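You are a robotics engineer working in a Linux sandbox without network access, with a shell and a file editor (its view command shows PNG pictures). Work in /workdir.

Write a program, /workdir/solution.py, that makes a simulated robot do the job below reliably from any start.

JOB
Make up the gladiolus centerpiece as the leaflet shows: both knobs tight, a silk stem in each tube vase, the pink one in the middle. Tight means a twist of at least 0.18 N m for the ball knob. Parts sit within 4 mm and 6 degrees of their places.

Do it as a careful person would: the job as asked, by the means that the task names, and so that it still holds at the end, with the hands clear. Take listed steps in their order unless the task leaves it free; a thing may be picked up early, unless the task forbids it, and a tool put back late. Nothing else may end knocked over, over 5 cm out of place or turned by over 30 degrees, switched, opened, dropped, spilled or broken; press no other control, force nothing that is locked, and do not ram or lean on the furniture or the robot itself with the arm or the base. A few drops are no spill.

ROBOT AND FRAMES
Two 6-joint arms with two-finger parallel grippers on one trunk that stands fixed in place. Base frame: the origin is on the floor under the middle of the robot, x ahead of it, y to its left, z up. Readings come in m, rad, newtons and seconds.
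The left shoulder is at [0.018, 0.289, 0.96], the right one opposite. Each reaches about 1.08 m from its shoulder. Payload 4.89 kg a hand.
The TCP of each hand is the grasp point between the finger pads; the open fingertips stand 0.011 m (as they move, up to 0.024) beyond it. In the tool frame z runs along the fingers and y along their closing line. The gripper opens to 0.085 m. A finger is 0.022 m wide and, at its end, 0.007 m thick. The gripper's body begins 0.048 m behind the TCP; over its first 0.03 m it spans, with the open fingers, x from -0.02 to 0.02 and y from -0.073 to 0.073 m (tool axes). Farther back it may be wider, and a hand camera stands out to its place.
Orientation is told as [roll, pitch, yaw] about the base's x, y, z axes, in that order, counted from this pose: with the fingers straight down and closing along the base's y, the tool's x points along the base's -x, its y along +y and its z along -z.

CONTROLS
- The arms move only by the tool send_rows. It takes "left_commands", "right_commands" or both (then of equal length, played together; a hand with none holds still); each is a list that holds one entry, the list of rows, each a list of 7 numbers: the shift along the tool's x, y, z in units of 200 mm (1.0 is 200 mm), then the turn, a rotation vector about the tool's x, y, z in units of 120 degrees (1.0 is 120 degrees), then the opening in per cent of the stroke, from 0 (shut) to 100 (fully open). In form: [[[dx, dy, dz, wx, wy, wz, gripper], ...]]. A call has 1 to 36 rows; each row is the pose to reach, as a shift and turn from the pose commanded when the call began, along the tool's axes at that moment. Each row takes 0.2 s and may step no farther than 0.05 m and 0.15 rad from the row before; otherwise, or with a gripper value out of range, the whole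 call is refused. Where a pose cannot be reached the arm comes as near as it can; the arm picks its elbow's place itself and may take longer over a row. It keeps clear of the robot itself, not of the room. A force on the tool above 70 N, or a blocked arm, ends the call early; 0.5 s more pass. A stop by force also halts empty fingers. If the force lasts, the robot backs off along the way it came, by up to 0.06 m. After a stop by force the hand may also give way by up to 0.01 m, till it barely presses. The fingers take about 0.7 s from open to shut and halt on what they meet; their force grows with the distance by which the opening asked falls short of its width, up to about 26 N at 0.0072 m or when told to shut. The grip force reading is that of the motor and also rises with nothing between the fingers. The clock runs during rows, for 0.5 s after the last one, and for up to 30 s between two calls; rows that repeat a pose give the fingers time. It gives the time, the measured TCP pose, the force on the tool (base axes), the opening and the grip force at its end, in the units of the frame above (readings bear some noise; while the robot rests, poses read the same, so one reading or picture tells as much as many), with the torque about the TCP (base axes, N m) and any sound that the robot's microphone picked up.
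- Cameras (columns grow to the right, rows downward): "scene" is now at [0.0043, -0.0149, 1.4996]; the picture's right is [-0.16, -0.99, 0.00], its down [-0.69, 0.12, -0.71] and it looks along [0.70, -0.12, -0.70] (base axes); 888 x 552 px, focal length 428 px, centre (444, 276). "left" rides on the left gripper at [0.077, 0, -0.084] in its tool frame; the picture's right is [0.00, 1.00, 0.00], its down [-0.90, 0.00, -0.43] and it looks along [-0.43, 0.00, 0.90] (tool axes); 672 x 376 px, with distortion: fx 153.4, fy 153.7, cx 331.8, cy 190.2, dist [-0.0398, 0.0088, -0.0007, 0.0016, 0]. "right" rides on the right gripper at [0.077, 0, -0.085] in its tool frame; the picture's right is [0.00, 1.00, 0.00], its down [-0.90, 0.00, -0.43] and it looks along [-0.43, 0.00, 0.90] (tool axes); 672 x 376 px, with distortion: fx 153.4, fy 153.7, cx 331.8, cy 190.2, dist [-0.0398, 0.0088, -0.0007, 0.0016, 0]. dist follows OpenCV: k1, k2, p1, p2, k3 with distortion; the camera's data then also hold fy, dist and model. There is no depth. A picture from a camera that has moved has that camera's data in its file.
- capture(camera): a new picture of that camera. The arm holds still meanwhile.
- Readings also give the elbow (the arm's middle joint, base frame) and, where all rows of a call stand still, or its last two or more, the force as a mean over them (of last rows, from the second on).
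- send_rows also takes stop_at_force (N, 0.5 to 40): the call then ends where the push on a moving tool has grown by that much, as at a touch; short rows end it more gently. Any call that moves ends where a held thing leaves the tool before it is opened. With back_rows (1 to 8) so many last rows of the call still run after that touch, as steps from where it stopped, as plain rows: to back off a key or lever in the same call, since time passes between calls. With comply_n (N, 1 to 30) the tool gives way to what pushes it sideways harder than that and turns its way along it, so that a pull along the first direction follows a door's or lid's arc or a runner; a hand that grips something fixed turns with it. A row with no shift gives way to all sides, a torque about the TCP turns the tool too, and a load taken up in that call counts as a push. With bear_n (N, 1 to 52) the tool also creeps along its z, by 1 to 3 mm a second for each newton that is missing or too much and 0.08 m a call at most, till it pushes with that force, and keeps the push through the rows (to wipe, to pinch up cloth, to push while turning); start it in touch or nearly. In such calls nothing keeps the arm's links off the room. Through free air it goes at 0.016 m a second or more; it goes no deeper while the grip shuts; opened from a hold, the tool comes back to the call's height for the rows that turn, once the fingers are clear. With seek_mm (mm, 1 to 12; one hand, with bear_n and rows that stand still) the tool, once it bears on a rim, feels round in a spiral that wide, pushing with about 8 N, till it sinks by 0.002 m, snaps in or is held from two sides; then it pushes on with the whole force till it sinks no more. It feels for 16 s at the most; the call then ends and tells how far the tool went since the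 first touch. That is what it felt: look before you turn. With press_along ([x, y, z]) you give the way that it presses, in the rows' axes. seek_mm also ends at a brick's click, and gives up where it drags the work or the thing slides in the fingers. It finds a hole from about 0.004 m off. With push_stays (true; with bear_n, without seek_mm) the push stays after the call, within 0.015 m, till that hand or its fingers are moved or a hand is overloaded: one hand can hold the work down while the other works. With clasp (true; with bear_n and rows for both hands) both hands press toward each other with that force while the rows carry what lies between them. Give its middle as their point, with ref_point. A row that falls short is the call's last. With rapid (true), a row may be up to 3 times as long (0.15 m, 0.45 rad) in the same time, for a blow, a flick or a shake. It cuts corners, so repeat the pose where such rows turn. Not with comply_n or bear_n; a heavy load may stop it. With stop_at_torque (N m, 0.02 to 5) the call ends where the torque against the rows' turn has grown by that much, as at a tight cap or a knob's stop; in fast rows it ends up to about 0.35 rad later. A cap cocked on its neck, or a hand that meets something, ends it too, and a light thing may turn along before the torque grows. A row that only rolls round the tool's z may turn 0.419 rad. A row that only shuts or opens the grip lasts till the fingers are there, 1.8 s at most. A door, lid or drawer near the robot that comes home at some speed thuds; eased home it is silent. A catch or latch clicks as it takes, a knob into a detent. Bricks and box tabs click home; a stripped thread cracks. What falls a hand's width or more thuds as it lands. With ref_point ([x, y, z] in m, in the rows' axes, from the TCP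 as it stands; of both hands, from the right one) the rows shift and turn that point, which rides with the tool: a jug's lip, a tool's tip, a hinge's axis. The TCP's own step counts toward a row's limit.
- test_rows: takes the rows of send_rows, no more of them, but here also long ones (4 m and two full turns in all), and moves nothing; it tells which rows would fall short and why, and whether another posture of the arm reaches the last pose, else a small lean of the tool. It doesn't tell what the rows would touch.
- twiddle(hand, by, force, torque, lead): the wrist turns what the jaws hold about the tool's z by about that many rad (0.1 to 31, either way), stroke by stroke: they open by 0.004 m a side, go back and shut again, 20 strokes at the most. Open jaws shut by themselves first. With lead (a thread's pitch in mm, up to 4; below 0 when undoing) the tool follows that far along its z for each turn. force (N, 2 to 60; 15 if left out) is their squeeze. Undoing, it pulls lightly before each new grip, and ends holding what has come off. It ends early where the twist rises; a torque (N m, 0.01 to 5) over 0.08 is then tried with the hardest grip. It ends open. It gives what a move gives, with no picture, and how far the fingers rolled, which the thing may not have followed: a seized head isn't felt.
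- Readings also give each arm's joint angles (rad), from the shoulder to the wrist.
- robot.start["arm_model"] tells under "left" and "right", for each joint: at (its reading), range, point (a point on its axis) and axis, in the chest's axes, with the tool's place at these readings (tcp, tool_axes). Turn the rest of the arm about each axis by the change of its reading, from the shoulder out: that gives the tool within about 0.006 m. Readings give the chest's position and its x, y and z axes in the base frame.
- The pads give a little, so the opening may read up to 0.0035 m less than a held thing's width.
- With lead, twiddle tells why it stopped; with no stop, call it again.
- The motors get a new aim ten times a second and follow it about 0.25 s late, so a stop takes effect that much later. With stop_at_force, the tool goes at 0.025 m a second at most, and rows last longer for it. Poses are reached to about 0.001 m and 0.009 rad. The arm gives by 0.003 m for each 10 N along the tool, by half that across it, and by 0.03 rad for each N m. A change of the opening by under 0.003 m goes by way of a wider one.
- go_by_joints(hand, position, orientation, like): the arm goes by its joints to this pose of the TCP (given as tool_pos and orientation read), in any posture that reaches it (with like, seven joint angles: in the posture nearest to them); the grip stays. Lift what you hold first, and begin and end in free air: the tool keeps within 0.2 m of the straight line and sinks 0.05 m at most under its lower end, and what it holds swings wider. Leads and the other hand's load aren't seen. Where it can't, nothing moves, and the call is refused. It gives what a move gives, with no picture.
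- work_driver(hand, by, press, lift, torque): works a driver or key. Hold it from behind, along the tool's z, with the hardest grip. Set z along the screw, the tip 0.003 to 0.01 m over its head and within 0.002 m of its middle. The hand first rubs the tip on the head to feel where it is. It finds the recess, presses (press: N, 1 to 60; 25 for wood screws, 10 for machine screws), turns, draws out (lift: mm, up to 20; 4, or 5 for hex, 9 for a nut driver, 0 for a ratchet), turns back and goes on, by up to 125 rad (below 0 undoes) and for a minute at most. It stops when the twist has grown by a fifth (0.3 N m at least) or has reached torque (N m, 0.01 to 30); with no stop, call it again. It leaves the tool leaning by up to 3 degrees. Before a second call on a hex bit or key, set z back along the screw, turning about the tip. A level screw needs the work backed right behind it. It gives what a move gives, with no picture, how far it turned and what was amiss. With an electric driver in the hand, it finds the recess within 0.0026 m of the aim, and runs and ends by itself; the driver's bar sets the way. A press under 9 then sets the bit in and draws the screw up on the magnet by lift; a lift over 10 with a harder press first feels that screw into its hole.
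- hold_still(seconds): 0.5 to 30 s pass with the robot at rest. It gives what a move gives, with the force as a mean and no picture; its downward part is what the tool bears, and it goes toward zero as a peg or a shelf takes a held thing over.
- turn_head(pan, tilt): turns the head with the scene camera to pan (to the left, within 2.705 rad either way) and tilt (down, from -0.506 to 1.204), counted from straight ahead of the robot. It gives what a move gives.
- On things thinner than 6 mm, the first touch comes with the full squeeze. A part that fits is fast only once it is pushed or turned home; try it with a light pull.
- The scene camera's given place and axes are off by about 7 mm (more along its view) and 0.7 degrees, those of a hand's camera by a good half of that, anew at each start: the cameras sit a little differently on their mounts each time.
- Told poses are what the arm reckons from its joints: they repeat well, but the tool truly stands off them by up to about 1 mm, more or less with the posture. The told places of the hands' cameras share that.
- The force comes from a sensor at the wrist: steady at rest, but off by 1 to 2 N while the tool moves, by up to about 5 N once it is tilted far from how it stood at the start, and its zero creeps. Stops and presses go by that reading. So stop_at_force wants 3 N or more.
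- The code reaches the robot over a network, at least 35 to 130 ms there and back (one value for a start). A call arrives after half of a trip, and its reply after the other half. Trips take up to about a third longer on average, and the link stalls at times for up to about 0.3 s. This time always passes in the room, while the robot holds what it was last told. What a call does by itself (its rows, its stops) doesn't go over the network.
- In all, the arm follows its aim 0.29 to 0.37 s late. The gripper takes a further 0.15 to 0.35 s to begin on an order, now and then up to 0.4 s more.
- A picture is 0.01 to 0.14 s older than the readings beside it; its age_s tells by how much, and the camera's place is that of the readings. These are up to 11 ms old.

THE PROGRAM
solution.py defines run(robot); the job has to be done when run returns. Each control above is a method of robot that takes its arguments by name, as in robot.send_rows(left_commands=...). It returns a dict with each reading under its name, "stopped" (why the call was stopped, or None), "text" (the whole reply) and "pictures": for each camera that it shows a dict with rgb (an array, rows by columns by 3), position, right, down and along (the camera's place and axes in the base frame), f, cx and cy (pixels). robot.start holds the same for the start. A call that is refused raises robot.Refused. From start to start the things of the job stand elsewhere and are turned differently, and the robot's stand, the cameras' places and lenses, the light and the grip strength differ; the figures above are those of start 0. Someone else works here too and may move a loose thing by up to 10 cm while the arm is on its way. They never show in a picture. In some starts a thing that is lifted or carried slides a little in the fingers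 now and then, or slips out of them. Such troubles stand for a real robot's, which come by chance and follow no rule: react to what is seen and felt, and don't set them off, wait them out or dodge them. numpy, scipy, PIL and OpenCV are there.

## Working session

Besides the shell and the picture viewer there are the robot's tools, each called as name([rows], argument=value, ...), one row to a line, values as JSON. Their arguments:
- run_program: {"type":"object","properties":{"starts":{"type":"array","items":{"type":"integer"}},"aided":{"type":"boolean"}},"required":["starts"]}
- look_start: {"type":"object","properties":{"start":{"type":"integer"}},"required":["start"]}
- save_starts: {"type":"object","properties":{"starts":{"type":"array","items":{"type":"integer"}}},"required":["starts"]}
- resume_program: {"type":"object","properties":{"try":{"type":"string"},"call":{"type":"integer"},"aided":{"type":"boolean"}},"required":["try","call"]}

Start 0 reads:
time: 0.0
left_tool_pos: [0.5466, 0.1227, 1.0827]
left_orientation: [0.0, 0.002, 0.0]
left_force: [0.0, 0.0, 0.0]
left_wrist_torque: [0.0, 0.0, 0.0]
left_grip_width: 0.0852
left_grip_force: 0.1
left_joint angles: [0.311, 0.155, 0.0, 1.555, 1.71, 1.571, 0.311]
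left_elbow: [0.1209, 0.3932, 1.38]
right_tool_pos: [0.5611, -0.3087, 1.0955]
right_orientation: [0.0, -0.002, 0.0]
right_force: [0.0, 0.0, 0.0]
right_wrist_torque: [0.0, 0.0, 0.0]
right_grip_width: 0.0852
right_grip_force: 0.1
right_joint angles: [-0.045, 0.016, 0.0, 1.677, 1.695, 1.571, -0.045]
right_elbow: [0.0661, -0.413, 1.385]
chest position: [-0.0001, -0.0002, 0.9601]
chest axes: [[1.0, -0.0004, 0.0], [0.0004, 1.0, 0.0], [0.0, 0.0, 1.0]]
head pan, tilt: [-0.164, 0.78]
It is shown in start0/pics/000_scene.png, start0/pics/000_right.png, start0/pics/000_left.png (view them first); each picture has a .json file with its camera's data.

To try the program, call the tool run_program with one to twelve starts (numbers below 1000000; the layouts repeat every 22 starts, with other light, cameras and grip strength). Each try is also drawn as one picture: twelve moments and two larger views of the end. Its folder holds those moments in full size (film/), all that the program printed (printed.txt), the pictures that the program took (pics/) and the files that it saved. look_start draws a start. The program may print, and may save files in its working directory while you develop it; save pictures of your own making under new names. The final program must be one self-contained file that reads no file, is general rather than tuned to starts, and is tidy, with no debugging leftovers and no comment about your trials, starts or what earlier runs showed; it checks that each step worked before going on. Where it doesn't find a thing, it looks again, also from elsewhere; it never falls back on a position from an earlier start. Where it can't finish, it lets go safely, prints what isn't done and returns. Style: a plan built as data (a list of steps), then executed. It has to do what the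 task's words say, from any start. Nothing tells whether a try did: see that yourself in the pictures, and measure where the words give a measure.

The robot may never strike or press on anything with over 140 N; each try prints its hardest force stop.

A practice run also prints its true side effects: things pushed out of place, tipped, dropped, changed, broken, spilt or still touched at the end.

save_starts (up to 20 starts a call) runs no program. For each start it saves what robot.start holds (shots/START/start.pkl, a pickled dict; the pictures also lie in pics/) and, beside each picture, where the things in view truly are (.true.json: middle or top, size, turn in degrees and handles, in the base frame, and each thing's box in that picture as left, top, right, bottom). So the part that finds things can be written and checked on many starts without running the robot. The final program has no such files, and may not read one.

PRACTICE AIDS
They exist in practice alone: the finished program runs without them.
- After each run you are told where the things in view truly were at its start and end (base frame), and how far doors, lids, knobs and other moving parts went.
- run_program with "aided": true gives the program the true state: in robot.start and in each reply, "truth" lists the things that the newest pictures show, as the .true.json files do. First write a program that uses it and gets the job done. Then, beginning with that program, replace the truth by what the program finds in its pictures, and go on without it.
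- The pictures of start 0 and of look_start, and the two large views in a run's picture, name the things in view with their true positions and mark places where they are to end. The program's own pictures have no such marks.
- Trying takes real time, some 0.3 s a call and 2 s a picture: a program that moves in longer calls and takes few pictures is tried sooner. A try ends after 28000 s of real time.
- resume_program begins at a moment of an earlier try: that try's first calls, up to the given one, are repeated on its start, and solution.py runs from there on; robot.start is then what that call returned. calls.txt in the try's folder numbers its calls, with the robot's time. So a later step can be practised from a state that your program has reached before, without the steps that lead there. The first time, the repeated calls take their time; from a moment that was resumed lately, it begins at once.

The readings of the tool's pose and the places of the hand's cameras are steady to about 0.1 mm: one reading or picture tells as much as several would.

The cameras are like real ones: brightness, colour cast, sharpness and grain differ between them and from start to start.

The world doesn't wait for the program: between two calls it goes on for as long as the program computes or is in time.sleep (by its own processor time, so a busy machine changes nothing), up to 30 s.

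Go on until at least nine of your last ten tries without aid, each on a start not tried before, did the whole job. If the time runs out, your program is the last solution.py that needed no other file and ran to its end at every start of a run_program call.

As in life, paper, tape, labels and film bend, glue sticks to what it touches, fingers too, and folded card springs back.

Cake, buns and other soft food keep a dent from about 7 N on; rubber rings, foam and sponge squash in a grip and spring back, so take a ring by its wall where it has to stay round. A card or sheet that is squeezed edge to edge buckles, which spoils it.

```bash
cd /workdir; ls -laR . | head -50; cat start0/pics/*.json; nproc; python3 -c "import cv2, scipy, numpy; print(cv2.__version__, scipy.__version__, numpy.__version__)"
```

```text
.:
total 16
drwxr-xr-x  4 agent agent 4096 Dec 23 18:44 .
drwxr-xr-x 22 root  root  4096 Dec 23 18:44 ..
drwxr-xr-x  2 agent agent 4096 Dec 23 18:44 pics
drwxr-xr-x  3 agent agent 4096 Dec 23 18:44 start0

./pics:
total 8
drwxr-xr-x 2 agent agent 4096 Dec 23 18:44 .
drwxr-xr-x 4 agent agent 4096 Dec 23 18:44 ..

./start0:
total 12
drwxr-xr-x 3 agent agent 4096 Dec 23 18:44 .
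drwxr-xr-x 4 agent agent 4096 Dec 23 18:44 ..
drwxr-xr-x 2 agent agent 4096 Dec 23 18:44 pics

./start0/pics:
total 1312
drwxr-xr-x 2 agent agent   4096 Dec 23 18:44 .
drwxr-xr-x 3 agent agent   4096 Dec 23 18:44 ..
-rw-r--r-- 1 agent agent    273 Jan  1  1970 000_left.json
-rw-r--r-- 1 agent agent 294688 Jan  1  1970 000_left.png
-rw-r--r-- 1 agent agent    275 Jan  1  1970 000_right.json
-rw-r--r-- 1 agent agent 344092 Jan  1  1970 000_right.png
-rw-r--r-- 1 agent agent    199 Jan  1  1970 000_scene.json
-rw-r--r-- 1 agent agent 676525 Jan  1  1970 000_scene.png
{"position": [0.4719, 0.1233, 1.1668], "right": [-0.0014, 1.0, 0.0009], "down": [0.9035, 0.0009, 0.4287], "along": [0.4287, 0.0014, -0.9035], "f": 153.4, "cx": 331.8, "cy": 190.2, "fy": 153.7, "dist": [-0.0398, 0.0088, -0.0007, 0.0016, 0], "model": "radial", "age_s": 0.13}{"position": [0.4842, -0.3085, 1.1805], "right": [-0.0007, 1.0, 0.0006], "down": [0.9025, 0.0004, 0.4307], "along": [0.4307, 0.0008, -0.9025], "f": 153.4, "cx": 331.8, "cy": 190.2, "fy": 153.7, "dist": [-0.0398, 0.0088, -0.0007, 0.0016, 0], "model": "radial", "age_s": 0.116}{"position": [0.0043, -0.0149, 1.4996], "right": [-0.1638, -0.9865, 0.0], "down": [-0.6941, 0.1152, -0.7106], "along": [0.701, -0.1164, -0.7036], "f": 428.3, "cx": 444.0, "cy": 276.0, "age_s": 0.137}2
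4.12.0 1.16.1 2.3.5
```

View /workdir/start0/pics/000_scene.png

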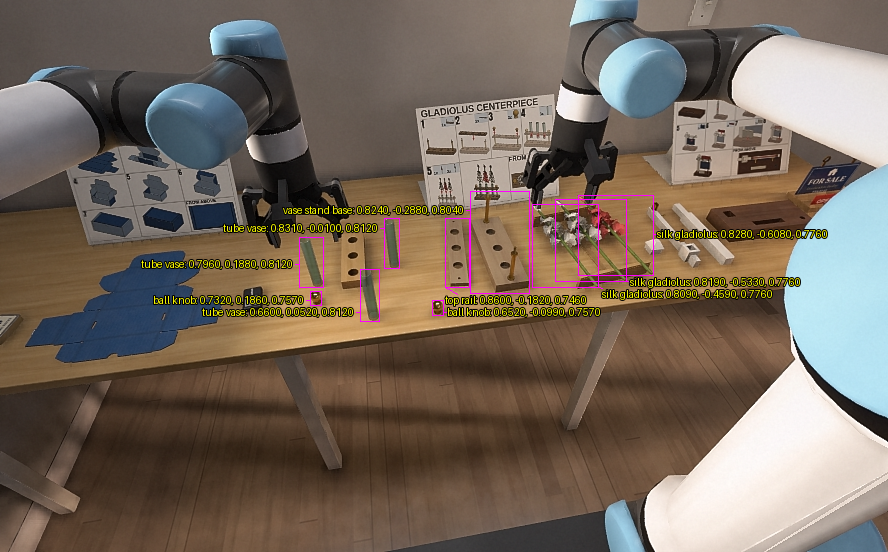

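View /workdir/start0/pics/000_right.png

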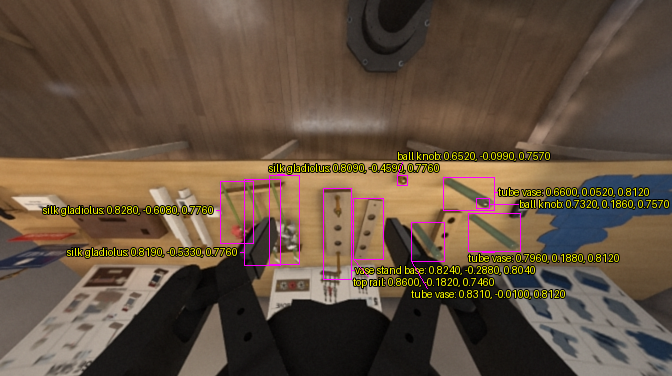

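View /workdir/start0/pics/000_left.png

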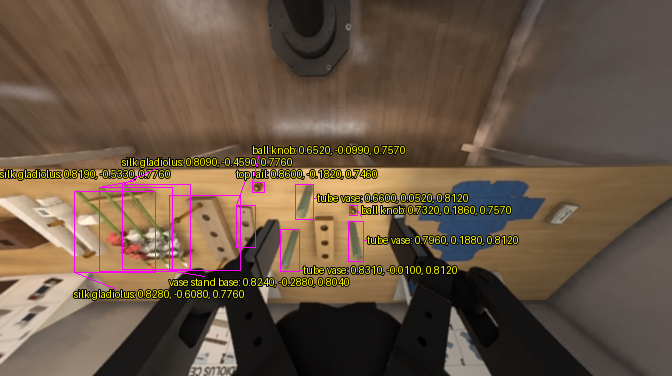

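save_starts(starts=[0,1,2,3,4,5,6,7,8,9,10,11,12,13,14,15,16,17,18,19])

```text
shots/0: start.pkl, pics/000_scene.true.json, pics/000_right.true.json, pics/000_left.true.json
shots/1: start.pkl, pics/000_scene.true.json, pics/000_right.true.json, pics/000_left.true.json
shots/2: start.pkl, pics/000_scene.true.json, pics/000_right.true.json, pics/000_left.true.json
shots/3: start.pkl, pics/000_scene.true.json, pics/000_right.true.json, pics/000_left.true.json
shots/4: start.pkl, pics/000_scene.true.json, pics/000_right.true.json, pics/000_left.true.json
shots/5: start.pkl, pics/000_scene.true.json, pics/000_right.true.json, pics/000_left.true.json
shots/6: start.pkl, pics/000_scene.true.json, pics/000_right.true.json, pics/000_left.true.json
shots/7: start.pkl, pics/000_scene.true.json, pics/000_right.true.json, pics/000_left.true.json
shots/8: start.pkl, pics/000_scene.true.json, pics/000_right.true.json, pics/000_left.true.json
shots/9: start.pkl, pics/000_scene.true.json, pics/000_right.true.json, pics/000_left.true.json
shots/10: start.pkl, pics/000_scene.true.json, pics/000_right.true.json, pics/000_left.true.json
shots/11: start.pkl, pics/000_scene.true.json, pics/000_right.true.json, pics/000_left.true.json
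shots/12: start.pkl, pics/000_scene.true.json, pics/000_right.true.json, pics/000_left.true.json
shots/13: start.pkl, pics/000_scene.true.json, pics/000_right.true.json, pics/000_left.true.json
shots/14: start.pkl, pics/000_scene.true.json, pics/000_right.true.json, pics/000_left.true.json
shots/15: start.pkl, pics/000_scene.true.json, pics/000_right.true.json, pics/000_left.true.json
shots/16: start.pkl, pics/000_scene.true.json, pics/000_right.true.json, pics/000_left.true.json
shots/17: start.pkl, pics/000_scene.true.json, pics/000_right.true.json, pics/000_left.true.json
shots/18: start.pkl, pics/000_scene.true.json, pics/000_right.true.json, pics/000_left.true.json
shots/19: start.pkl, pics/000_scene.true.json, pics/000_right.true.json, pics/000_left.true.json
```

look_start(start=1)

```text
time: 0.0
left_tool_pos: [0.6425, 0.345, 1.0551]
left_orientation: [0.0, 0.0, 0.0]
left_force: [0.0, 0.0, 0.0]
left_wrist_torque: [0.0, 0.0, 0.0]
left_grip_width: 0.0851
left_grip_force: 0.0
left_joint angles: [-0.103, 0.208, 0.0, 1.566, 1.773, 1.571, -0.103]
left_elbow: [0.1479, 0.4219, 1.376]
right_tool_pos: [0.5093, -0.2338, 1.0926]
right_orientation: [0.0, 0.0, 0.002]
right_force: [0.0, 0.0, 0.0]
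right_wrist_torque: [0.0, 0.0, 0.0]
right_grip_width: 0.0851
right_grip_force: 0.0
right_joint angles: [0.115, -0.051, 0.0, 1.749, 1.7, 1.571, 0.113]
right_elbow: [0.038, -0.4149, 1.3839]
chest position: [0.0001, 0.0001, 0.9599]
chest axes: [[1.0, -0.0004, 0.0], [0.0004, 1.0, 0.0], [0.0, 0.0, 1.0]]
head pan, tilt: [-0.155, 0.726]
pictures: runs/002_start1/pics/000_scene.png, runs/002_start1/pics/000_right.png, runs/002_start1/pics/000_left.png
```

```bash
cd /workdir; cat shots/0/pics/000_scene.true.json; echo; ls shots/0/pics; python3 -c "
import pickle
d=pickle.load(open('shots/0/start.pkl','rb'))
for k,v in d.items():
    if k=='pictures':
        for c,p in v.items(): print(c,{a:(b if a!='rgb' else b.shape) for a,b in p.items()})
    else: print(k,repr(v))
"
```

```text
{"time_s": 0.0, "things": [{"name": "vase stand base", "centre": [0.824, -0.288, 0.804], "size": [0.27, 0.085, 0.128], "yaw": 2.0, "tilt": 0, "foot_top_z": [0.74, 0.868], "box": [470, 191, 529, 293]}, {"name": "top rail", "centre": [0.86, -0.182, 0.746], "size": [0.27, 0.046, 0.012], "yaw": 173.0, "tilt": 0, "foot_top_z": [0.74, 0.752], "box": [445, 218, 469, 287]}, {"name": "tube vase", "centre": [0.66, 0.052, 0.812], "size": [0.025, 0.025, 0.145], "yaw": -74.0, "tilt": 0, "foot_top_z": [0.74, 0.885], "box": [360, 269, 379, 321]}, {"name": "silk gladiolus", "centre": [0.819, -0.533, 0.776], "size": [0.068, 0.064, 0.358], "yaw": -83.0, "tilt": 90, "foot_top_z": [0.739, 0.813], "box": [555, 199, 626, 281]}, {"name": "tube vase", "centre": [0.796, 0.188, 0.812], "size": [0.025, 0.025, 0.145], "yaw": -80.0, "tilt": 0, "foot_top_z": [0.74, 0.885], "box": [299, 237, 323, 287]}, {"name": "silk gladiolus", "centre": [0.828, -0.608, 0.776], "size": [0.068, 0.064, 0.358], "yaw": -83.0, "tilt": 90, "foot_top_z":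 [0.739, 0.813], "box": [578, 195, 653, 275]}, {"name": "tube vase", "centre": [0.831, -0.01, 0.812], "size": [0.025, 0.025, 0.145], "yaw": 17.0, "tilt": 0, "foot_top_z": [0.74, 0.885], "box": [384, 218, 399, 268]}, {"name": "silk gladiolus", "centre": [0.809, -0.459, 0.776], "size": [0.068, 0.064, 0.358], "yaw": -83.0, "tilt": 90, "foot_top_z": [0.739, 0.813], "box": [532, 204, 598, 287]}, {"name": "ball knob", "centre": [0.652, -0.099, 0.757], "size": [0.026, 0.026, 0.033], "yaw": 46.0, "tilt": 0, "foot_top_z": [0.74, 0.773], "box": [432, 300, 443, 315]}, {"name": "ball knob", "centre": [0.732, 0.186, 0.757], "size": [0.026, 0.026, 0.033], "yaw": 175.0, "tilt": 0, "foot_top_z": [0.74, 0.773], "box": [310, 291, 321, 305]}]}
000_left.json
000_left.png
000_left.true.json
000_right.json
000_right.png
000_right.true.json
000_scene.json
000_scene.png
000_scene.true.json
stopped None
text 'time: 0.0\nleft_tool_pos: [0.5466, 0.1227, 1.0827]\nleft_orientation: [0.0, 0.002, 0.0]\nleft_force: [0.0, 0.0, 0.0]\nleft_wrist_torque: [0.0, 0.0, 0.0]\nleft_grip_width: 0.0852\nleft_grip_force: 0.1\nleft_joint angles: [0.311, 0.155, 0.0, 1.555, 1.71, 1.571, 0.311]\nleft_elbow: [0.1209, 0.3932, 1.38]\nright_tool_pos: [0.5611, -0.3087, 1.0955]\nright_orientation: [0.0, -0.002, 0.0]\nright_force: [0.0, 0.0, 0.0]\nright_wrist_torque: [0.0, 0.0, 0.0]\nright_grip_width: 0.0852\nright_grip_force: 0.1\nright_joint angles: [-0.045, 0.016, 0.0, 1.677, 1.695, 1.571, -0.045]\nright_elbow: [0.0661, -0.413, 1.385]\nchest position: [-0.0001, -0.0002, 0.9601]\nchest axes: [[1.0, -0.0004, 0.0], [0.0004, 1.0, 0.0], [0.0, 0.0, 1.0]]\nhead pan, tilt: [-0.164, 0.78]'
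time 0.0
left_tool_pos [0.5466, 0.1227, 1.0827]
left_orientation [0.0, 0.002, 0.0]
left_force [0.0, 0.0, 0.0]
left_wrist_torque [0.0, 0.0, 0.0]
left_grip_width 0.0852
left_grip_force 0.1
left_joint angles [0.311, 0.155, 0.0, 1.555, 1.71, 1.571, 0.311]
left_elbow [0.1209, 0.3932, 1.38]
right_tool_pos [0.5611, -0.3087, 1.0955]
right_orientation [0.0, -0.002, 0.0]
right_force [0.0, 0.0, 0.0]
right_wrist_torque [0.0, 0.0, 0.0]
right_grip_width 0.0852
right_grip_force 0.1
right_joint angles [-0.045, 0.016, 0.0, 1.677, 1.695, 1.571, -0.045]
right_elbow [0.0661, -0.413, 1.385]
chest position [-0.0001, -0.0002, 0.9601]
chest axes [[1.0, -0.0004, 0.0], [0.0004, 1.0, 0.0], [0.0, 0.0, 1.0]]
head pan, tilt [-0.164, 0.78]
scene {'position': array([ 0.0043, -0.0149,  1.4996]), 'right': array([-0.1638, -0.9865,  0.    ]), 'down': array([-0.6941,  0.1152, -0.7106]), 'along': array([ 0.701 , -0.1164, -0.7036]), 'f': 428.3, 'cx': 444.0, 'cy': 276.0, 'age_s': 0.137, 'rgb': (552, 888, 3)}
right {'position': array([ 0.4842, -0.3085,  1.1805]), 'right': array([-7.e-04,  1.e+00,  6.e-04]), 'down': array([9.025e-01, 4.000e-04, 4.307e-01]), 'along': array([ 4.307e-01,  8.000e-04, -9.025e-01]), 'f': 153.4, 'cx': 331.8, 'cy': 190.2, 'fy': 153.7, 'dist': array([-0.0398,  0.0088, -0.0007,  0.0016,  0.    ]), 'model': 'radial', 'age_s': 0.116, 'rgb': (376, 672, 3)}
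left {'position': array([0.4719, 0.1233, 1.1668]), 'right': array([-1.4e-03,  1.0e+00,  9.0e-04]), 'down': array([9.035e-01, 9.000e-04, 4.287e-01]), 'along': array([ 0.4287,  0.0014, -0.9035]), 'f': 153.4, 'cx': 331.8, 'cy': 190.2, 'fy': 153.7, 'dist': array([-0.0398,  0.0088, -0.0007,  0.0016,  0.    ]), 'model': 'radial', 'age_s': 0.13, 'rgb': (376, 672, 3)}
arm_model {'left': {'at': [0.31049, 0.15603, 0.0, 1.55526, 1.71025, 1.57062, 0.31119], 'range': [[-2.96706, 2.96706], [-1.65806, 1.95477], [0.0, 0.0], [0.03491, 2.86234], [-1.15192, 4.76475], [-2.96706, 2.96706], [-3.05433, 3.05433]], 'point': [[0.06, 0.42, 0.0], [0.0178, 0.2886, 0.0], [0.0178, 0.2886, 0.0], [0.1208, 0.3931, 0.4198], [0.4904, 0.2746, 0.3649], [0.4516, 0.1536, 0.3649], [0.5467, 0.1231, 0.2648]], 'axis': [[0.0, 0.0, -1.0], [0.3055, 0.9522, 0.0], [0.0, 0.0, 0.0], [0.3055, 0.9522, 0.0], [-0.3055, -0.9522, 0.0], [0.9522, -0.3055, -0.0011], [0.0011, -0.0002, 1.0]], 'slides': [False, False, False, False, False, False, False], 'tcp': [0.5465, 0.1231, 0.1228], 'tool_axes': [[-1.0, -0.0007, 0.0011], [-0.0007, 1.0, 0.0002], [-0.0011, 0.0002, -1.0]]}, 'right': {'at': [-0.04468, 0.01501, 0.0, 1.67761, 1.69384, 1.57097, -0.04468], 'range': [[-2.96706, 2.96706], [-1.65806, 1.95477], [0.0, 0.0], [0.03491, 2.86234], [-1.15192, 4.76475], [-2.96706, 2.96706], [-3.05433, 3.05433]], 'point': [[0.06, -0.42, 0.0], [0.0662, -0.2821, 0.0], [0.0662, -0.2821, 0.0], [0.0667, -0.4133, 0.425], [0.4554, -0.4307, 0.3773], [0.461, -0.3038, 0.3773], [0.5611, -0.3083, 0.2774]], 'axis': [[0.0, 0.0, 1.0], [0.0447, 0.999, 0.0], [0.0, 0.0, 0.0], [0.0447, 0.999, 0.0], [-0.0447, -0.999, 0.0], [-0.999, 0.0447, -0.0013], [0.0013, -0.0003, -1.0]], 'slides': [False, False, False, False, False, False, False], 'tcp': [0.5613, -0.3084, 0.1354],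 'tool_axes': [[-1.0, 0.0001, -0.0013], [0.0001, 1.0, -0.0003], [0.0013, -0.0003, -1.0]]}}
```

View /workdir/runs/002_start1/pics/000_scene.png

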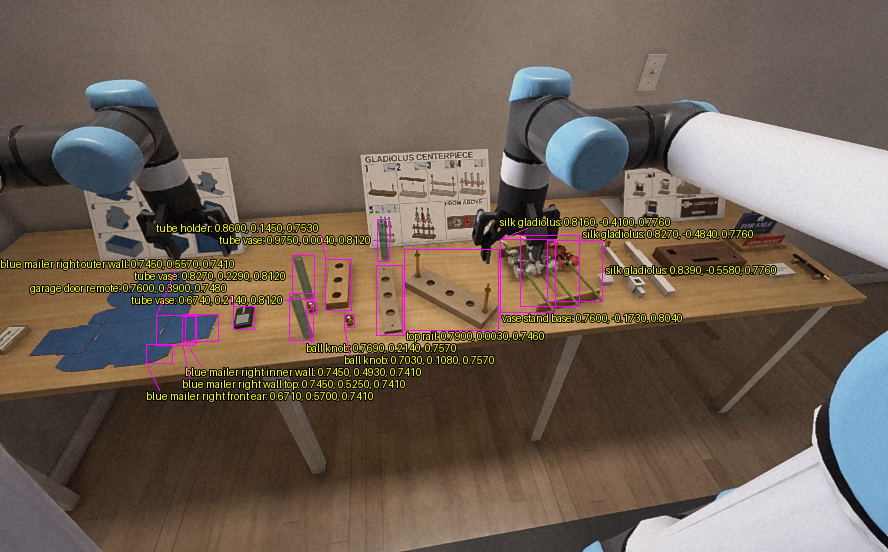

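save_starts(starts=[20,21,22,23,24,25,26,27,28,29,30,31,32,33,34,35,36,37,38,39])

```text
shots/20: start.pkl, pics/000_scene.true.json, pics/000_right.true.json, pics/000_left.true.json
shots/21: start.pkl, pics/000_scene.true.json, pics/000_right.true.json, pics/000_left.true.json
shots/22: start.pkl, pics/000_scene.true.json, pics/000_right.true.json, pics/000_left.true.json
shots/23: start.pkl, pics/000_scene.true.json, pics/000_right.true.json, pics/000_left.true.json
shots/24: start.pkl, pics/000_scene.true.json, pics/000_right.true.json, pics/000_left.true.json
shots/25: start.pkl, pics/000_scene.true.json, pics/000_right.true.json, pics/000_left.true.json
shots/26: start.pkl, pics/000_scene.true.json, pics/000_right.true.json, pics/000_left.true.json
shots/27: start.pkl, pics/000_scene.true.json, pics/000_right.true.json, pics/000_left.true.json
shots/28: start.pkl, pics/000_scene.true.json, pics/000_right.true.json, pics/000_left.true.json
shots/29: start.pkl, pics/000_scene.true.json, pics/000_right.true.json, pics/000_left.true.json
shots/30: start.pkl, pics/000_scene.true.json, pics/000_right.true.json, pics/000_left.true.json
shots/31: start.pkl, pics/000_scene.true.json, pics/000_right.true.json, pics/000_left.true.json
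shots/32: start.pkl, pics/000_scene.true.json, pics/000_right.true.json, pics/000_left.true.json
shots/33: start.pkl, pics/000_scene.true.json, pics/000_right.true.json, pics/000_left.true.json
shots/34: start.pkl, pics/000_scene.true.json, pics/000_right.true.json, pics/000_left.true.json
shots/35: start.pkl, pics/000_scene.true.json, pics/000_right.true.json, pics/000_left.true.json
shots/36: start.pkl, pics/000_scene.true.json, pics/000_right.true.json, pics/000_left.true.json
shots/37: start.pkl, pics/000_scene.true.json, pics/000_right.true.json, pics/000_left.true.json
shots/38: start.pkl, pics/000_scene.true.json, pics/000_right.true.json, pics/000_left.true.json
shots/39: start.pkl, pics/000_scene.true.json, pics/000_right.true.json, pics/000_left.true.json
```

```bash
cd /workdir; cat > t_list.py <<'E'
import json,pickle,sys
for s in range(0,24):
    d={}
    for c in ['scene','left','right']:
        for t in json.load(open(f'shots/{s}/pics/000_{c}.true.json'))['things']:
            d[(t['name'],tuple(t.get('centre',t.get('top',[0]))))]=t
    st=pickle.load(open(f'shots/{s}/start.pkl','rb'))
    print('---',s,st['left_tool_pos'],st['right_tool_pos'],st['head pan, tilt'])
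    for k in sorted(d):
        t=d[k]
        if any(w in t['name'] for w in ['vase','rail','knob','glad','tube','stem']):
            print('  ',t['name'],t['centre'],t['size'],t['yaw'],t['tilt'])
E
python3 t_list.py
```

```text
--- 0 [0.5466, 0.1227, 1.0827] [0.5611, -0.3087, 1.0955] [-0.164, 0.78]
   ball knob [0.652, -0.099, 0.757] [0.026, 0.026, 0.033] 46.0 0
   ball knob [0.732, 0.186, 0.757] [0.026, 0.026, 0.033] 175.0 0
   silk gladiolus [0.809, -0.459, 0.776] [0.068, 0.064, 0.358] -83.0 90
   silk gladiolus [0.819, -0.533, 0.776] [0.068, 0.064, 0.358] -83.0 90
   silk gladiolus [0.828, -0.608, 0.776] [0.068, 0.064, 0.358] -83.0 90
   top rail [0.86, -0.182, 0.746] [0.27, 0.046, 0.012] 173.0 0
   tube vase [0.66, 0.052, 0.812] [0.025, 0.025, 0.145] -74.0 0
   tube vase [0.796, 0.188, 0.812] [0.025, 0.025, 0.145] -80.0 0
   tube vase [0.831, -0.01, 0.812] [0.025, 0.025, 0.145] 17.0 0
   vase stand base [0.824, -0.288, 0.804] [0.27, 0.085, 0.128] 2.0 0
--- 1 [0.6425, 0.345, 1.0551] [0.5093, -0.2338, 1.0926] [-0.155, 0.726]
   ball knob [0.703, 0.108, 0.757] [0.026, 0.026, 0.033] -91.0 0
   ball knob [0.769, 0.214, 0.757] [0.026, 0.026, 0.033] -154.0 0
   silk gladiolus [0.816, -0.41, 0.776] [0.068, 0.064, 0.358] -81.0 90
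   silk gladiolus [0.827, -0.484, 0.776] [0.068, 0.064, 0.358] -81.0 90
   silk gladiolus [0.839, -0.558, 0.776] [0.068, 0.064, 0.358] -81.0 90
   top rail [0.79, 0.003, 0.746] [0.27, 0.046, 0.012] 3.0 0
   tube holder [0.86, 0.145, 0.753] [0.06, 0.19, 0.026] -90.0 0
   tube vase [0.674, 0.214, 0.812] [0.025, 0.025, 0.145] 87.0 0
   tube vase [0.827, 0.229, 0.812] [0.025, 0.025, 0.145] 173.0 0
   tube vase [0.975, 0.004, 0.812] [0.025, 0.025, 0.145] -166.0 0
   vase stand base [0.76, -0.173, 0.804] [0.27, 0.085, 0.128] 44.0 0
--- 2 [0.6192, 0.1872, 1.015] [0.6356, -0.2551, 1.0577] [-0.098, 0.735]
   ball knob [0.745, 0.265, 0.757] [0.026, 0.026, 0.033] -120.0 0
   ball knob [0.801, 0.275, 0.757] [0.026, 0.026, 0.033] 5.0 0
   silk gladiolus [0.869, -0.468, 0.776] [0.068, 0.064, 0.358] -96.0 90
   silk gladiolus [0.877, -0.394, 0.776] [0.068, 0.064, 0.358] -96.0 90
   silk gladiolus [0.885, -0.319, 0.776] [0.068, 0.064, 0.358] -96.0 90
   stem rest [0.869, -0.393, 0.759] [0.198, 0.27, 0.039] -96.0 0
   top rail [0.834, 0.08, 0.746] [0.27, 0.046, 0.012] 3.0 0
   tube holder [0.86, 0.195, 0.753] [0.06, 0.19, 0.026] -90.0 0
   tube vase [0.665, 0.078, 0.812] [0.025, 0.025, 0.145] 105.0 0
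   tube vase [0.778, -0.016, 0.812] [0.025, 0.025, 0.145] 2.0 0
   tube vase [0.946, -0.031, 0.812] [0.025, 0.025, 0.145] 129.0 0
   vase stand base [0.83, -0.169, 0.804] [0.27, 0.085, 0.128] 170.0 0
--- 3 [0.5204, 0.2077, 1.085] [0.5642, -0.2953, 1.0137] [-0.29, 0.806]
   ball knob [0.787, 0.077, 0.757] [0.026, 0.026, 0.033] -116.0 0
   ball knob [0.835, -0.115, 0.757] [0.026, 0.026, 0.033] -117.0 0
   silk gladiolus [0.802, -0.6, 0.776] [0.068, 0.064, 0.358] -93.0 90
   silk gladiolus [0.805, -0.525, 0.776] [0.068, 0.064, 0.358] -93.0 90
   silk gladiolus [0.809, -0.45, 0.776] [0.068, 0.064, 0.358] -93.0 90
   stem rest [0.797, -0.525, 0.759] [0.198, 0.27, 0.039] -93.0 0
   top rail [0.65, 0.059, 0.746] [0.27, 0.046, 0.012] 95.0 0
   tube vase [0.826, 0.156, 0.812] [0.025, 0.025, 0.145] 43.0 0
   tube vase [0.877, 0.15, 0.812] [0.025, 0.025, 0.145] 160.0 0
   tube vase [0.906, -0.037, 0.818] [0.025, 0.025, 0.145] -79.0 0
   vase stand base [0.869, -0.225, 0.804] [0.27, 0.085, 0.128] -11.0 0
--- 4 [0.6164, 0.4175, 1.0412] [0.5423, -0.1417, 1.0397] [-0.044, 0.749]
   ball knob [0.721, 0.285, 0.757] [0.026, 0.026, 0.033] -77.0 0
   ball knob [0.79, 0.358, 0.757] [0.026, 0.026, 0.033] 26.0 0
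   silk gladiolus [0.818, -0.396, 0.776] [0.068, 0.064, 0.358] -90.0 90
   silk gladiolus [0.819, -0.321, 0.776] [0.068, 0.064, 0.358] -90.0 90
   silk gladiolus [0.819, -0.246, 0.776] [0.068, 0.064, 0.358] -90.0 90
   stem rest [0.811, -0.321, 0.759] [0.198, 0.27, 0.039] -90.0 0
   top rail [0.875, 0.17, 0.746] [0.27, 0.046, 0.012] -3.0 0
   tube holder [0.86, 0.295, 0.753] [0.06, 0.19, 0.026] -90.0 0
   tube vase [0.659, 0.251, 0.812] [0.025, 0.025, 0.145] 83.0 0
   tube vase [0.84, 0.239, 0.812] [0.025, 0.025, 0.145] 42.0 0
   tube vase [0.86, 0.397, 0.812] [0.025, 0.025, 0.145] 91.0 0
   vase stand base [0.777, -0.061, 0.804] [0.27, 0.085, 0.128] -162.0 0
--- 5 [0.5274, 0.3417, 1.0061] [0.5353, -0.1692, 1.0081] [-0.264, 0.609]
   ball knob [0.72, 0.02, 0.757] [0.026, 0.026, 0.033] -57.0 0
   ball knob [0.774, 0.17, 0.757] [0.026, 0.026, 0.033] 114.0 0
   silk gladiolus [0.831, -0.281, 0.776] [0.068, 0.064, 0.358] -88.0 90
   silk gladiolus [0.833, -0.356, 0.776] [0.068, 0.064, 0.358] -88.0 90
   silk gladiolus [0.835, -0.431, 0.776] [0.068, 0.064, 0.358] -88.0 90
   stem rest [0.825, -0.357, 0.759] [0.198, 0.27, 0.039] -88.0 0
   top rail [0.873, 0.094, 0.746] [0.27, 0.046, 0.012] 1.0 0
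   tube holder [0.854, 0.275, 0.753] [0.06, 0.19, 0.026] -102.0 0
   tube vase [0.709, 0.296, 0.812] [0.025, 0.025, 0.145] 9.0 0
   tube vase [0.854, 0.275, 0.818] [0.025, 0.025, 0.145] -102.0 0
   tube vase [0.96, -0.094, 0.812] [0.025, 0.025, 0.145] -156.0 0
   vase stand base [0.791, -0.117, 0.804] [0.27, 0.085, 0.128] 176.0 0
--- 6 [0.5412, 0.1476, 1.0714] [0.6576, -0.405, 1.0461] [-0.206, 0.756]
   ball knob [0.697, 0.245, 0.757] [0.026, 0.026, 0.033] 39.0 0
   ball knob [0.811, 0.174, 0.757] [0.026, 0.026, 0.033] -69.0 0
   silk gladiolus [0.815, -0.615, 0.776] [0.068, 0.064, 0.358] -94.0 90
   silk gladiolus [0.821, -0.54, 0.776] [0.068, 0.064, 0.358] -94.0 90
   silk gladiolus [0.827, -0.465, 0.776] [0.068, 0.064, 0.358] -94.0 90
   stem rest [0.813, -0.539, 0.759] [0.198, 0.27, 0.039] -94.0 0
   top rail [0.826, -0.013, 0.746] [0.27, 0.046, 0.012] 171.0 0
   tube vase [0.643, 0.09, 0.812] [0.025, 0.025, 0.145] 157.0 0
   tube vase [0.808, -0.116, 0.812] [0.025, 0.025, 0.145] -95.0 0
   tube vase [0.813, -0.177, 0.812] [0.025, 0.025, 0.145] 176.0 0
   vase stand base [0.784, -0.283, 0.804] [0.27, 0.085, 0.128] -168.0 0
--- 7 [0.5682, 0.2525, 1.0768] [0.5782, -0.2301, 1.0242] [-0.127, 0.735]
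   ball knob [0.662, 0.112, 0.757] [0.026, 0.026, 0.033] 84.0 0
   ball knob [0.747, 0.107, 0.757] [0.026, 0.026, 0.033] 141.0 0
   silk gladiolus [0.819, -0.475, 0.776] [0.068, 0.064, 0.358] -90.0 90
   silk gladiolus [0.819, -0.4, 0.776] [0.068, 0.064, 0.358] -90.0 90
   silk gladiolus [0.819, -0.325, 0.776] [0.068, 0.064, 0.358] -90.0 90
   stem rest [0.811, -0.4, 0.759] [0.198, 0.27, 0.039] -90.0 0
   top rail [0.862, -0.022, 0.746] [0.27, 0.046, 0.012] -158.0 0
   tube holder [0.86, 0.195, 0.753] [0.06, 0.19, 0.026] -90.0 0
   tube vase [0.728, 0.247, 0.812] [0.025, 0.025, 0.145] 22.0 0
   tube vase [0.87, 0.114, 0.812] [0.025, 0.025, 0.145] -129.0 0
   tube vase [0.99, 0.234, 0.812] [0.025, 0.025, 0.145] -21.0 0
   vase stand base [0.818, -0.188, 0.804] [0.27, 0.085, 0.128] 14.0 0
--- 8 [0.5298, 0.1845, 1.0327] [0.5829, -0.3577, 0.991] [-0.253, 0.742]
   ball knob [0.68, 0.023, 0.757] [0.026, 0.026, 0.033] -31.0 0
   ball knob [0.73, 0.054, 0.757] [0.026, 0.026, 0.033] 169.0 0
   silk gladiolus [0.809, -0.624, 0.776] [0.068, 0.064, 0.358] -91.0 90
   silk gladiolus [0.811, -0.549, 0.776] [0.068, 0.064, 0.358] -91.0 90
   silk gladiolus [0.812, -0.474, 0.776] [0.068, 0.064, 0.358] -91.0 90
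   stem rest [0.803, -0.549, 0.759] [0.198, 0.27, 0.039] -91.0 0
   top rail [0.809, -0.08, 0.746] [0.27, 0.046, 0.012] -17.0 0
   tube holder [0.86, 0.095, 0.753] [0.06, 0.19, 0.026] -90.0 0
   tube vase [0.632, 0.047, 0.812] [0.025, 0.025, 0.145] 100.0 0
   tube vase [0.834, 0.154, 0.812] [0.025, 0.025, 0.145] 105.0 0
   tube vase [0.986, -0.073, 0.812] [0.025, 0.025, 0.145] -127.0 0
   vase stand base [0.824, -0.248, 0.804] [0.27, 0.085, 0.128] -20.0 0
--- 9 [0.5937, 0.238, 1.0092] [0.611, -0.2525, 1.0249] [-0.332, 0.658]
   ball knob [0.665, 0.248, 0.757] [0.026, 0.026, 0.033] 143.0 0
   ball knob [0.784, 0.206, 0.757] [0.026, 0.026, 0.033] -101.0 0
   silk gladiolus [0.808, -0.426, 0.776] [0.068, 0.064, 0.358] -85.0 90
   silk gladiolus [0.815, -0.5, 0.776] [0.068, 0.064, 0.358] -85.0 90
   silk gladiolus [0.821, -0.575, 0.776] [0.068, 0.064, 0.358] -85.0 90
   top rail [0.664, -0.047, 0.746] [0.27, 0.046, 0.012] -84.0 0
   tube holder [0.86, 0.095, 0.753] [0.06, 0.19, 0.026] -90.0 0
   tube vase [0.677, 0.179, 0.812] [0.025, 0.025, 0.145] 100.0 0
   tube vase [0.913, 0.212, 0.812] [0.025, 0.025, 0.145] 118.0 0
   tube vase [1.006, 0.123, 0.812] [0.025, 0.025, 0.145] 146.0 0
   vase stand base [0.823, -0.286, 0.804] [0.27, 0.085, 0.128] -12.0 0
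--- 10 [0.6614, 0.4268, 1.0099] [0.6018, -0.1448, 1.055] [-0.115, 0.585]
   ball knob [0.65, 0.192, 0.757] [0.026, 0.026, 0.033] -103.0 0
   ball knob [0.691, 0.038, 0.757] [0.026, 0.026, 0.033] 27.0 0
   silk gladiolus [0.949, -0.435, 0.776] [0.068, 0.064, 0.358] -98.0 90
   silk gladiolus [0.96, -0.361, 0.776] [0.068, 0.064, 0.358] -98.0 90
   silk gladiolus [0.97, -0.286, 0.776] [0.068, 0.064, 0.358] -98.0 90
   top rail [0.866, 0.116, 0.746] [0.27, 0.046, 0.012] 7.0 0
   tube holder [0.86, 0.245, 0.753] [0.06, 0.19, 0.026] -90.0 0
   tube vase [0.732, 0.223, 0.812] [0.025, 0.025, 0.145] -49.0 0
   tube vase [0.74, 0.337, 0.812] [0.025, 0.025, 0.145] 159.0 0
   tube vase [0.801, 0.033, 0.812] [0.025, 0.025, 0.145] -61.0 0
   vase stand base [0.789, -0.13, 0.804] [0.27, 0.085, 0.128] 176.0 0
--- 11 [0.5674, 0.3114, 1.0489] [0.5519, -0.097, 1.079] [-0.094, 0.738]
   ball knob [0.695, 0.217, 0.757] [0.026, 0.026, 0.033] 134.0 0
   ball knob [0.819, 0.42, 0.757] [0.026, 0.026, 0.033] 95.0 0
   silk gladiolus [0.831, -0.286, 0.776] [0.068, 0.064, 0.358] -86.0 90
   silk gladiolus [0.837, -0.361, 0.776] [0.068, 0.064, 0.358] -86.0 90
   silk gladiolus [0.843, -0.436, 0.776] [0.068, 0.064, 0.358] -86.0 90
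   top rail [0.831, 0.068, 0.746] [0.27, 0.046, 0.012] -15.0 0
   tube holder [0.86, 0.245, 0.753] [0.06, 0.19, 0.026] -90.0 0
   tube vase [0.839, 0.361, 0.812] [0.025, 0.025, 0.145] 64.0 0
   tube vase [0.845, 0.308, 0.812] [0.025, 0.025, 0.145] 3.0 0
   tube vase [1.024, 0.001, 0.812] [0.025, 0.025, 0.145] -171.0 0
   vase stand base [0.861, -0.125, 0.804] [0.27, 0.085, 0.128] 165.0 0
--- 12 [0.5394, 0.3132, 0.9896] [0.6607, -0.3264, 1.0023] [-0.166, 0.75]
   ball knob [0.631, 0.064, 0.757] [0.026, 0.026, 0.033] -172.0 0
   ball knob [0.727, 0.068, 0.757] [0.026, 0.026, 0.033] 45.0 0
   silk gladiolus [0.837, -0.595, 0.776] [0.068, 0.064, 0.358] -94.0 90
   silk gladiolus [0.843, -0.52, 0.776] [0.068, 0.064, 0.358] -94.0 90
   silk gladiolus [0.848, -0.446, 0.776] [0.068, 0.064, 0.358] -94.0 90
   stem rest [0.835, -0.52, 0.759] [0.198, 0.27, 0.039] -94.0 0
   top rail [0.953, -0.185, 0.746] [0.27, 0.046, 0.012] -104.0 0
   tube vase [0.727, 0.203, 0.812] [0.025, 0.025, 0.145] -11.0 0
   tube vase [0.735, 0.12, 0.812] [0.025, 0.025, 0.145] 27.0 0
   tube vase [0.882, 0.013, 0.812] [0.025, 0.025, 0.145] -2.0 0
   vase stand base [0.763, -0.117, 0.804] [0.27, 0.085, 0.128] 75.0 0
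--- 13 [0.5242, 0.198, 1.0597] [0.6609, -0.2659, 1.049] [-0.105, 0.742]
   ball knob [0.693, 0.222, 0.757] [0.026, 0.026, 0.033] -170.0 0
   ball knob [0.749, -0.049, 0.757] [0.026, 0.026, 0.033] -160.0 0
   silk gladiolus [0.797, -0.335, 0.776] [0.068, 0.064, 0.358] -87.0 90
   silk gladiolus [0.801, -0.41, 0.776] [0.068, 0.064, 0.358] -87.0 90
   silk gladiolus [0.806, -0.485, 0.776] [0.068, 0.064, 0.358] -87.0 90
   stem rest [0.793, -0.41, 0.759] [0.198, 0.27, 0.039] -87.0 0
   top rail [0.881, 0.022, 0.746] [0.27, 0.046, 0.012] 176.0 0
   tube vase [0.653, 0.025, 0.812] [0.025, 0.025, 0.145] 32.0 0
   tube vase [0.814, 0.095, 0.812] [0.025, 0.025, 0.145] -71.0 0
   tube vase [1.019, 0.109, 0.812] [0.025, 0.025, 0.145] -65.0 0
   vase stand base [0.794, -0.153, 0.804] [0.27, 0.085, 0.128] -177.0 0
--- 14 [0.5313, 0.1802, 1.0599] [0.4116, -0.6188, 1.0256] [-0.164, 0.782]
   ball knob [0.689, 0.02, 0.757] [0.026, 0.026, 0.033] -87.0 0
   ball knob [0.737, 0.355, 0.757] [0.026, 0.026, 0.033] 47.0 0
   silk gladiolus [0.811, -0.503, 0.776] [0.068, 0.064, 0.358] -90.0 90
   silk gladiolus [0.811, -0.428, 0.776] [0.068, 0.064, 0.358] -90.0 90
   silk gladiolus [0.811, -0.353, 0.776] [0.068, 0.064, 0.358] -90.0 90
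   top rail [0.807, 0.084, 0.746] [0.27, 0.046, 0.012] -1.0 0
   tube vase [0.646, 0.167, 0.812] [0.025, 0.025, 0.145] -178.0 0
   tube vase [0.831, -0.014, 0.812] [0.025, 0.025, 0.145] 56.0 0
   tube vase [0.984, 0.134, 0.812] [0.025, 0.025, 0.145] 1.0 0
   vase stand base [0.867, -0.196, 0.804] [0.27, 0.085, 0.128] -175.0 0
--- 15 [0.5466, 0.1269, 1.0121] [0.6393, -0.3349, 1.083] [-0.337, 0.628]
   ball knob [0.726, 0.008, 0.757] [0.026, 0.026, 0.033] -23.0 0
   ball knob [0.795, 0.175, 0.757] [0.026, 0.026, 0.033] 120.0 0
   silk gladiolus [0.824, -0.575, 0.776] [0.068, 0.064, 0.358] -90.0 90
   silk gladiolus [0.824, -0.5, 0.776] [0.068, 0.064, 0.358] -90.0 90
   silk gladiolus [0.824, -0.425, 0.776] [0.068, 0.064, 0.358] -90.0 90
   stem rest [0.816, -0.5, 0.759] [0.198, 0.27, 0.039] -90.0 0
   top rail [0.866, -0.087, 0.746] [0.27, 0.046, 0.012] 16.0 0
   tube holder [0.86, 0.095, 0.753] [0.06, 0.19, 0.026] -90.0 0
   tube vase [0.648, -0.027, 0.812] [0.025, 0.025, 0.145] 165.0 0
   tube vase [0.868, 0.017, 0.812] [0.025, 0.025, 0.145] -179.0 0
   tube vase [0.956, 0.03, 0.812] [0.025, 0.025, 0.145] 145.0 0
   vase stand base [0.801, -0.276, 0.804] [0.27, 0.085, 0.128] 25.0 0
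--- 16 [0.7052, 0.2909, 1.0244] [0.6676, -0.2192, 1.0608] [-0.166, 0.716]
   ball knob [0.688, -0.209, 0.757] [0.026, 0.026, 0.033] -49.0 0
   ball knob [0.706, -0.079, 0.757] [0.026, 0.026, 0.033] 110.0 0
   silk gladiolus [0.857, -0.521, 0.776] [0.068, 0.064, 0.358] -93.0 90
   silk gladiolus [0.861, -0.446, 0.776] [0.068, 0.064, 0.358] -93.0 90
   silk gladiolus [0.865, -0.371, 0.776] [0.068, 0.064, 0.358] -93.0 90
   top rail [0.774, -0.054, 0.746] [0.27, 0.046, 0.012] -91.0 0
   tube holder [0.91, 0.145, 0.753] [0.06, 0.19, 0.026] -90.0 0
   tube vase [0.807, 0.245, 0.812] [0.025, 0.025, 0.145] -151.0 0
   tube vase [0.873, 0.207, 0.812] [0.025, 0.025, 0.145] -88.0 0
   tube vase [0.889, 0.09, 0.812] [0.025, 0.025, 0.145] -17.0 0
   vase stand base [0.943, -0.157, 0.804] [0.27, 0.085, 0.128] -119.0 0
--- 17 [0.618, 0.3763, 1.0249] [0.5484, -0.1159, 1.0751] [0.023, 0.75]
   ball knob [0.68, 0.346, 0.757] [0.026, 0.026, 0.033] -87.0 0
   ball knob [0.716, 0.272, 0.757] [0.026, 0.026, 0.033] -128.0 0
   silk gladiolus [0.819, -0.254, 0.776] [0.068, 0.064, 0.358] -84.0 90
   silk gladiolus [0.826, -0.329, 0.776] [0.068, 0.064, 0.358] -84.0 90
   silk gladiolus [0.833, -0.403, 0.776] [0.068, 0.064, 0.358] -84.0 90
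   top rail [0.774, 0.137, 0.746] [0.27, 0.046, 0.012] -179.0 0
   tube holder [0.86, 0.245, 0.753] [0.06, 0.19, 0.026] -90.0 0
   tube vase [0.664, 0.223, 0.812] [0.025, 0.025, 0.145] -133.0 0
   tube vase [0.782, 0.381, 0.812] [0.025, 0.025, 0.145] 48.0 0
   tube vase [0.916, 0.023, 0.812] [0.025, 0.025, 0.145] 132.0 0
   vase stand base [0.734, -0.041, 0.804] [0.27, 0.085, 0.128] -87.0 0
--- 18 [0.5189, 0.2122, 1.0498] [0.5207, -0.2071, 1.064] [0.044, 0.672]
   ball knob [0.731, 0.175, 0.757] [0.026, 0.026, 0.033] 20.0 0
   ball knob [0.78, 0.191, 0.757] [0.026, 0.026, 0.033] -179.0 0
   silk gladiolus [0.886, -0.388, 0.776] [0.068, 0.064, 0.358] -73.0 90
   silk gladiolus [0.908, -0.46, 0.776] [0.068, 0.064, 0.358] -73.0 90
   silk gladiolus [0.931, -0.532, 0.776] [0.068, 0.064, 0.358] -73.0 90
   top rail [0.809, -0.013, 0.746] [0.27, 0.046, 0.012] 163.0 0
   tube vase [0.813, 0.245, 0.812] [0.025, 0.025, 0.145] -152.0 0
   tube vase [0.937, 0.215, 0.812] [0.025, 0.025, 0.145] -84.0 0
   tube vase [1.047, 0.04, 0.812] [0.025, 0.025, 0.145] -179.0 0
   vase stand base [0.823, -0.203, 0.804] [0.27, 0.085, 0.128] 15.0 0
--- 19 [0.5831, 0.2139, 1.0782] [0.664, -0.3572, 1.0153] [-0.066, 0.747]
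   ball knob [0.639, 0.144, 0.757] [0.026, 0.026, 0.033] 59.0 0
   ball knob [0.682, 0.354, 0.757] [0.026, 0.026, 0.033] -72.0 0
   silk gladiolus [0.907, -0.498, 0.776] [0.068, 0.064, 0.358] -93.0 90
   silk gladiolus [0.91, -0.423, 0.776] [0.068, 0.064, 0.358] -93.0 90
   silk gladiolus [0.914, -0.348, 0.776] [0.068, 0.064, 0.358] -93.0 90
   stem rest [0.902, -0.423, 0.759] [0.198, 0.27, 0.039] -93.0 0
   top rail [0.7, -0.109, 0.746] [0.27, 0.046, 0.012] -99.0 0
   tube holder [0.86, 0.195, 0.753] [0.06, 0.19, 0.026] -90.0 0
   tube vase [0.731, 0.189, 0.812] [0.025, 0.025, 0.145] 54.0 0
   tube vase [0.894, 0.104, 0.812] [0.025, 0.025, 0.145] -89.0 0
   tube vase [0.92, -0.177, 0.812] [0.025, 0.025, 0.145] 179.0 0
   vase stand base [0.811, -0.122, 0.804] [0.27, 0.085, 0.128] -87.0 0
--- 20 [0.7019, 0.3143, 1.0221] [0.6488, -0.2461, 1.023] [-0.162, 0.78]
   ball knob [0.721, 0.151, 0.757] [0.026, 0.026, 0.033] 73.0 0
   ball knob [0.75, 0.098, 0.757] [0.026, 0.026, 0.033] 11.0 0
   silk gladiolus [0.799, -0.513, 0.776] [0.068, 0.064, 0.358] -91.0 90
   silk gladiolus [0.8, -0.438, 0.776] [0.068, 0.064, 0.358] -91.0 90
   silk gladiolus [0.802, -0.363, 0.776] [0.068, 0.064, 0.358] -91.0 90
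   stem rest [0.792, -0.438, 0.759] [0.198, 0.27, 0.039] -91.0 0
   top rail [1.008, 0.137, 0.746] [0.27, 0.046, 0.012] -87.0 0
   tube holder [0.86, 0.195, 0.753] [0.06, 0.19, 0.026] -90.0 0
   tube vase [0.645, 0.308, 0.812] [0.025, 0.025, 0.145] -108.0 0
   tube vase [0.647, 0.072, 0.812] [0.025, 0.025, 0.145] 44.0 0
   tube vase [0.957, -0.091, 0.812] [0.025, 0.025, 0.145] -42.0 0
   vase stand base [0.801, -0.082, 0.804] [0.27, 0.085, 0.128] -65.0 0
--- 21 [0.6082, 0.3406, 1.089] [0.5876, -0.1606, 1.0423] [-0.12, 0.721]
   ball knob [0.716, 0.287, 0.757] [0.026, 0.026, 0.033] -177.0 0
   ball knob [0.755, -0.051, 0.757] [0.026, 0.026, 0.033] -121.0 0
   silk gladiolus [0.839, -0.333, 0.776] [0.068, 0.064, 0.358] -81.0 90
   silk gladiolus [0.851, -0.407, 0.776] [0.068, 0.064, 0.358] -81.0 90
   silk gladiolus [0.863, -0.481, 0.776] [0.068, 0.064, 0.358] -81.0 90
   top rail [0.931, 0.299, 0.746] [0.27, 0.046, 0.012] 166.0 0
   tube holder [0.86, 0.195, 0.753] [0.06, 0.19, 0.026] -90.0 0
   tube vase [0.825, 0.098, 0.812] [0.025, 0.025, 0.145] 23.0 0
   tube vase [0.86, -0.017, 0.812] [0.025, 0.025, 0.145] -98.0 0
   tube vase [1.001, 0.206, 0.812] [0.025, 0.025, 0.145] 101.0 0
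   vase stand base [0.825, -0.194, 0.804] [0.27, 0.085, 0.128] 179.0 0
--- 22 [0.5269, 0.1907, 1.0849] [0.6406, -0.2953, 1.0911] [-0.222, 0.768]
   ball knob [0.652, -0.099, 0.757] [0.026, 0.026, 0.033] 46.0 0
   ball knob [0.732, 0.186, 0.757] [0.026, 0.026, 0.033] 175.0 0
   silk gladiolus [0.809, -0.459, 0.776] [0.068, 0.064, 0.358] -83.0 90
   silk gladiolus [0.819, -0.533, 0.776] [0.068, 0.064, 0.358] -83.0 90
   silk gladiolus [0.828, -0.608, 0.776] [0.068, 0.064, 0.358] -83.0 90
   stem rest [0.811, -0.534, 0.759] [0.198, 0.27, 0.039] -83.0 0
   top rail [0.86, -0.182, 0.746] [0.27, 0.046, 0.012] 173.0 0
   tube vase [0.66, 0.052, 0.812] [0.025, 0.025, 0.145] -74.0 0
   tube vase [0.796, 0.188, 0.812] [0.025, 0.025, 0.145] -80.0 0
   tube vase [0.831, -0.01, 0.812] [0.025, 0.025, 0.145] 17.0 0
   vase stand base [0.824, -0.288, 0.804] [0.27, 0.085, 0.128] 2.0 0
--- 23 [0.6345, 0.3207, 1.0231] [0.4099, -0.5912, 0.9996] [-0.216, 0.777]
   ball knob [0.703, 0.108, 0.757] [0.026, 0.026, 0.033] -91.0 0
   ball knob [0.769, 0.214, 0.757] [0.026, 0.026, 0.033] -154.0 0
   silk gladiolus [0.816, -0.41, 0.776] [0.068, 0.064, 0.358] -81.0 90
   silk gladiolus [0.827, -0.484, 0.776] [0.068, 0.064, 0.358] -81.0 90
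   silk gladiolus [0.839, -0.558, 0.776] [0.068, 0.064, 0.358] -81.0 90
   top rail [0.79, 0.003, 0.746] [0.27, 0.046, 0.012] 3.0 0
   tube holder [0.86, 0.145, 0.753] [0.06, 0.19, 0.026] -90.0 0
   tube vase [0.674, 0.214, 0.812] [0.025, 0.025, 0.145] 87.0 0
   tube vase [0.827, 0.229, 0.812] [0.025, 0.025, 0.145] 173.0 0
   tube vase [0.975, 0.004, 0.812] [0.025, 0.025, 0.145] -166.0 0
   vase stand base [0.76, -0.173, 0.804] [0.27, 0.085, 0.128] 44.0 0
```

```bash
cd /workdir; mkdir -p v; python3 -c "
import cv2,numpy as np
for k in range(0,24,8):
    ims=[]
    for s in range(k,k+8):
        im=cv2.imread(f'shots/{s}/pics/000_scene.png')[60:420,100:800].copy()
        cv2.putText(im,str(s),(5,25),0,0.9,(0,255,255),2)
        ims.append(im)
    cv2.imwrite(f'v/ov{k}.png',np.vstack([np.hstack(ims[i:i+2]) for i in range(0,8,2)]))
im=cv2.imread('shots/1/pics/000_scene.png')[140:340,330:630]
cv2.imwrite('v/z.png',cv2.resize(im,None,fx=5,fy=5,interpolation=cv2.INTER_CUBIC))
"
```

```text
(no output)
```

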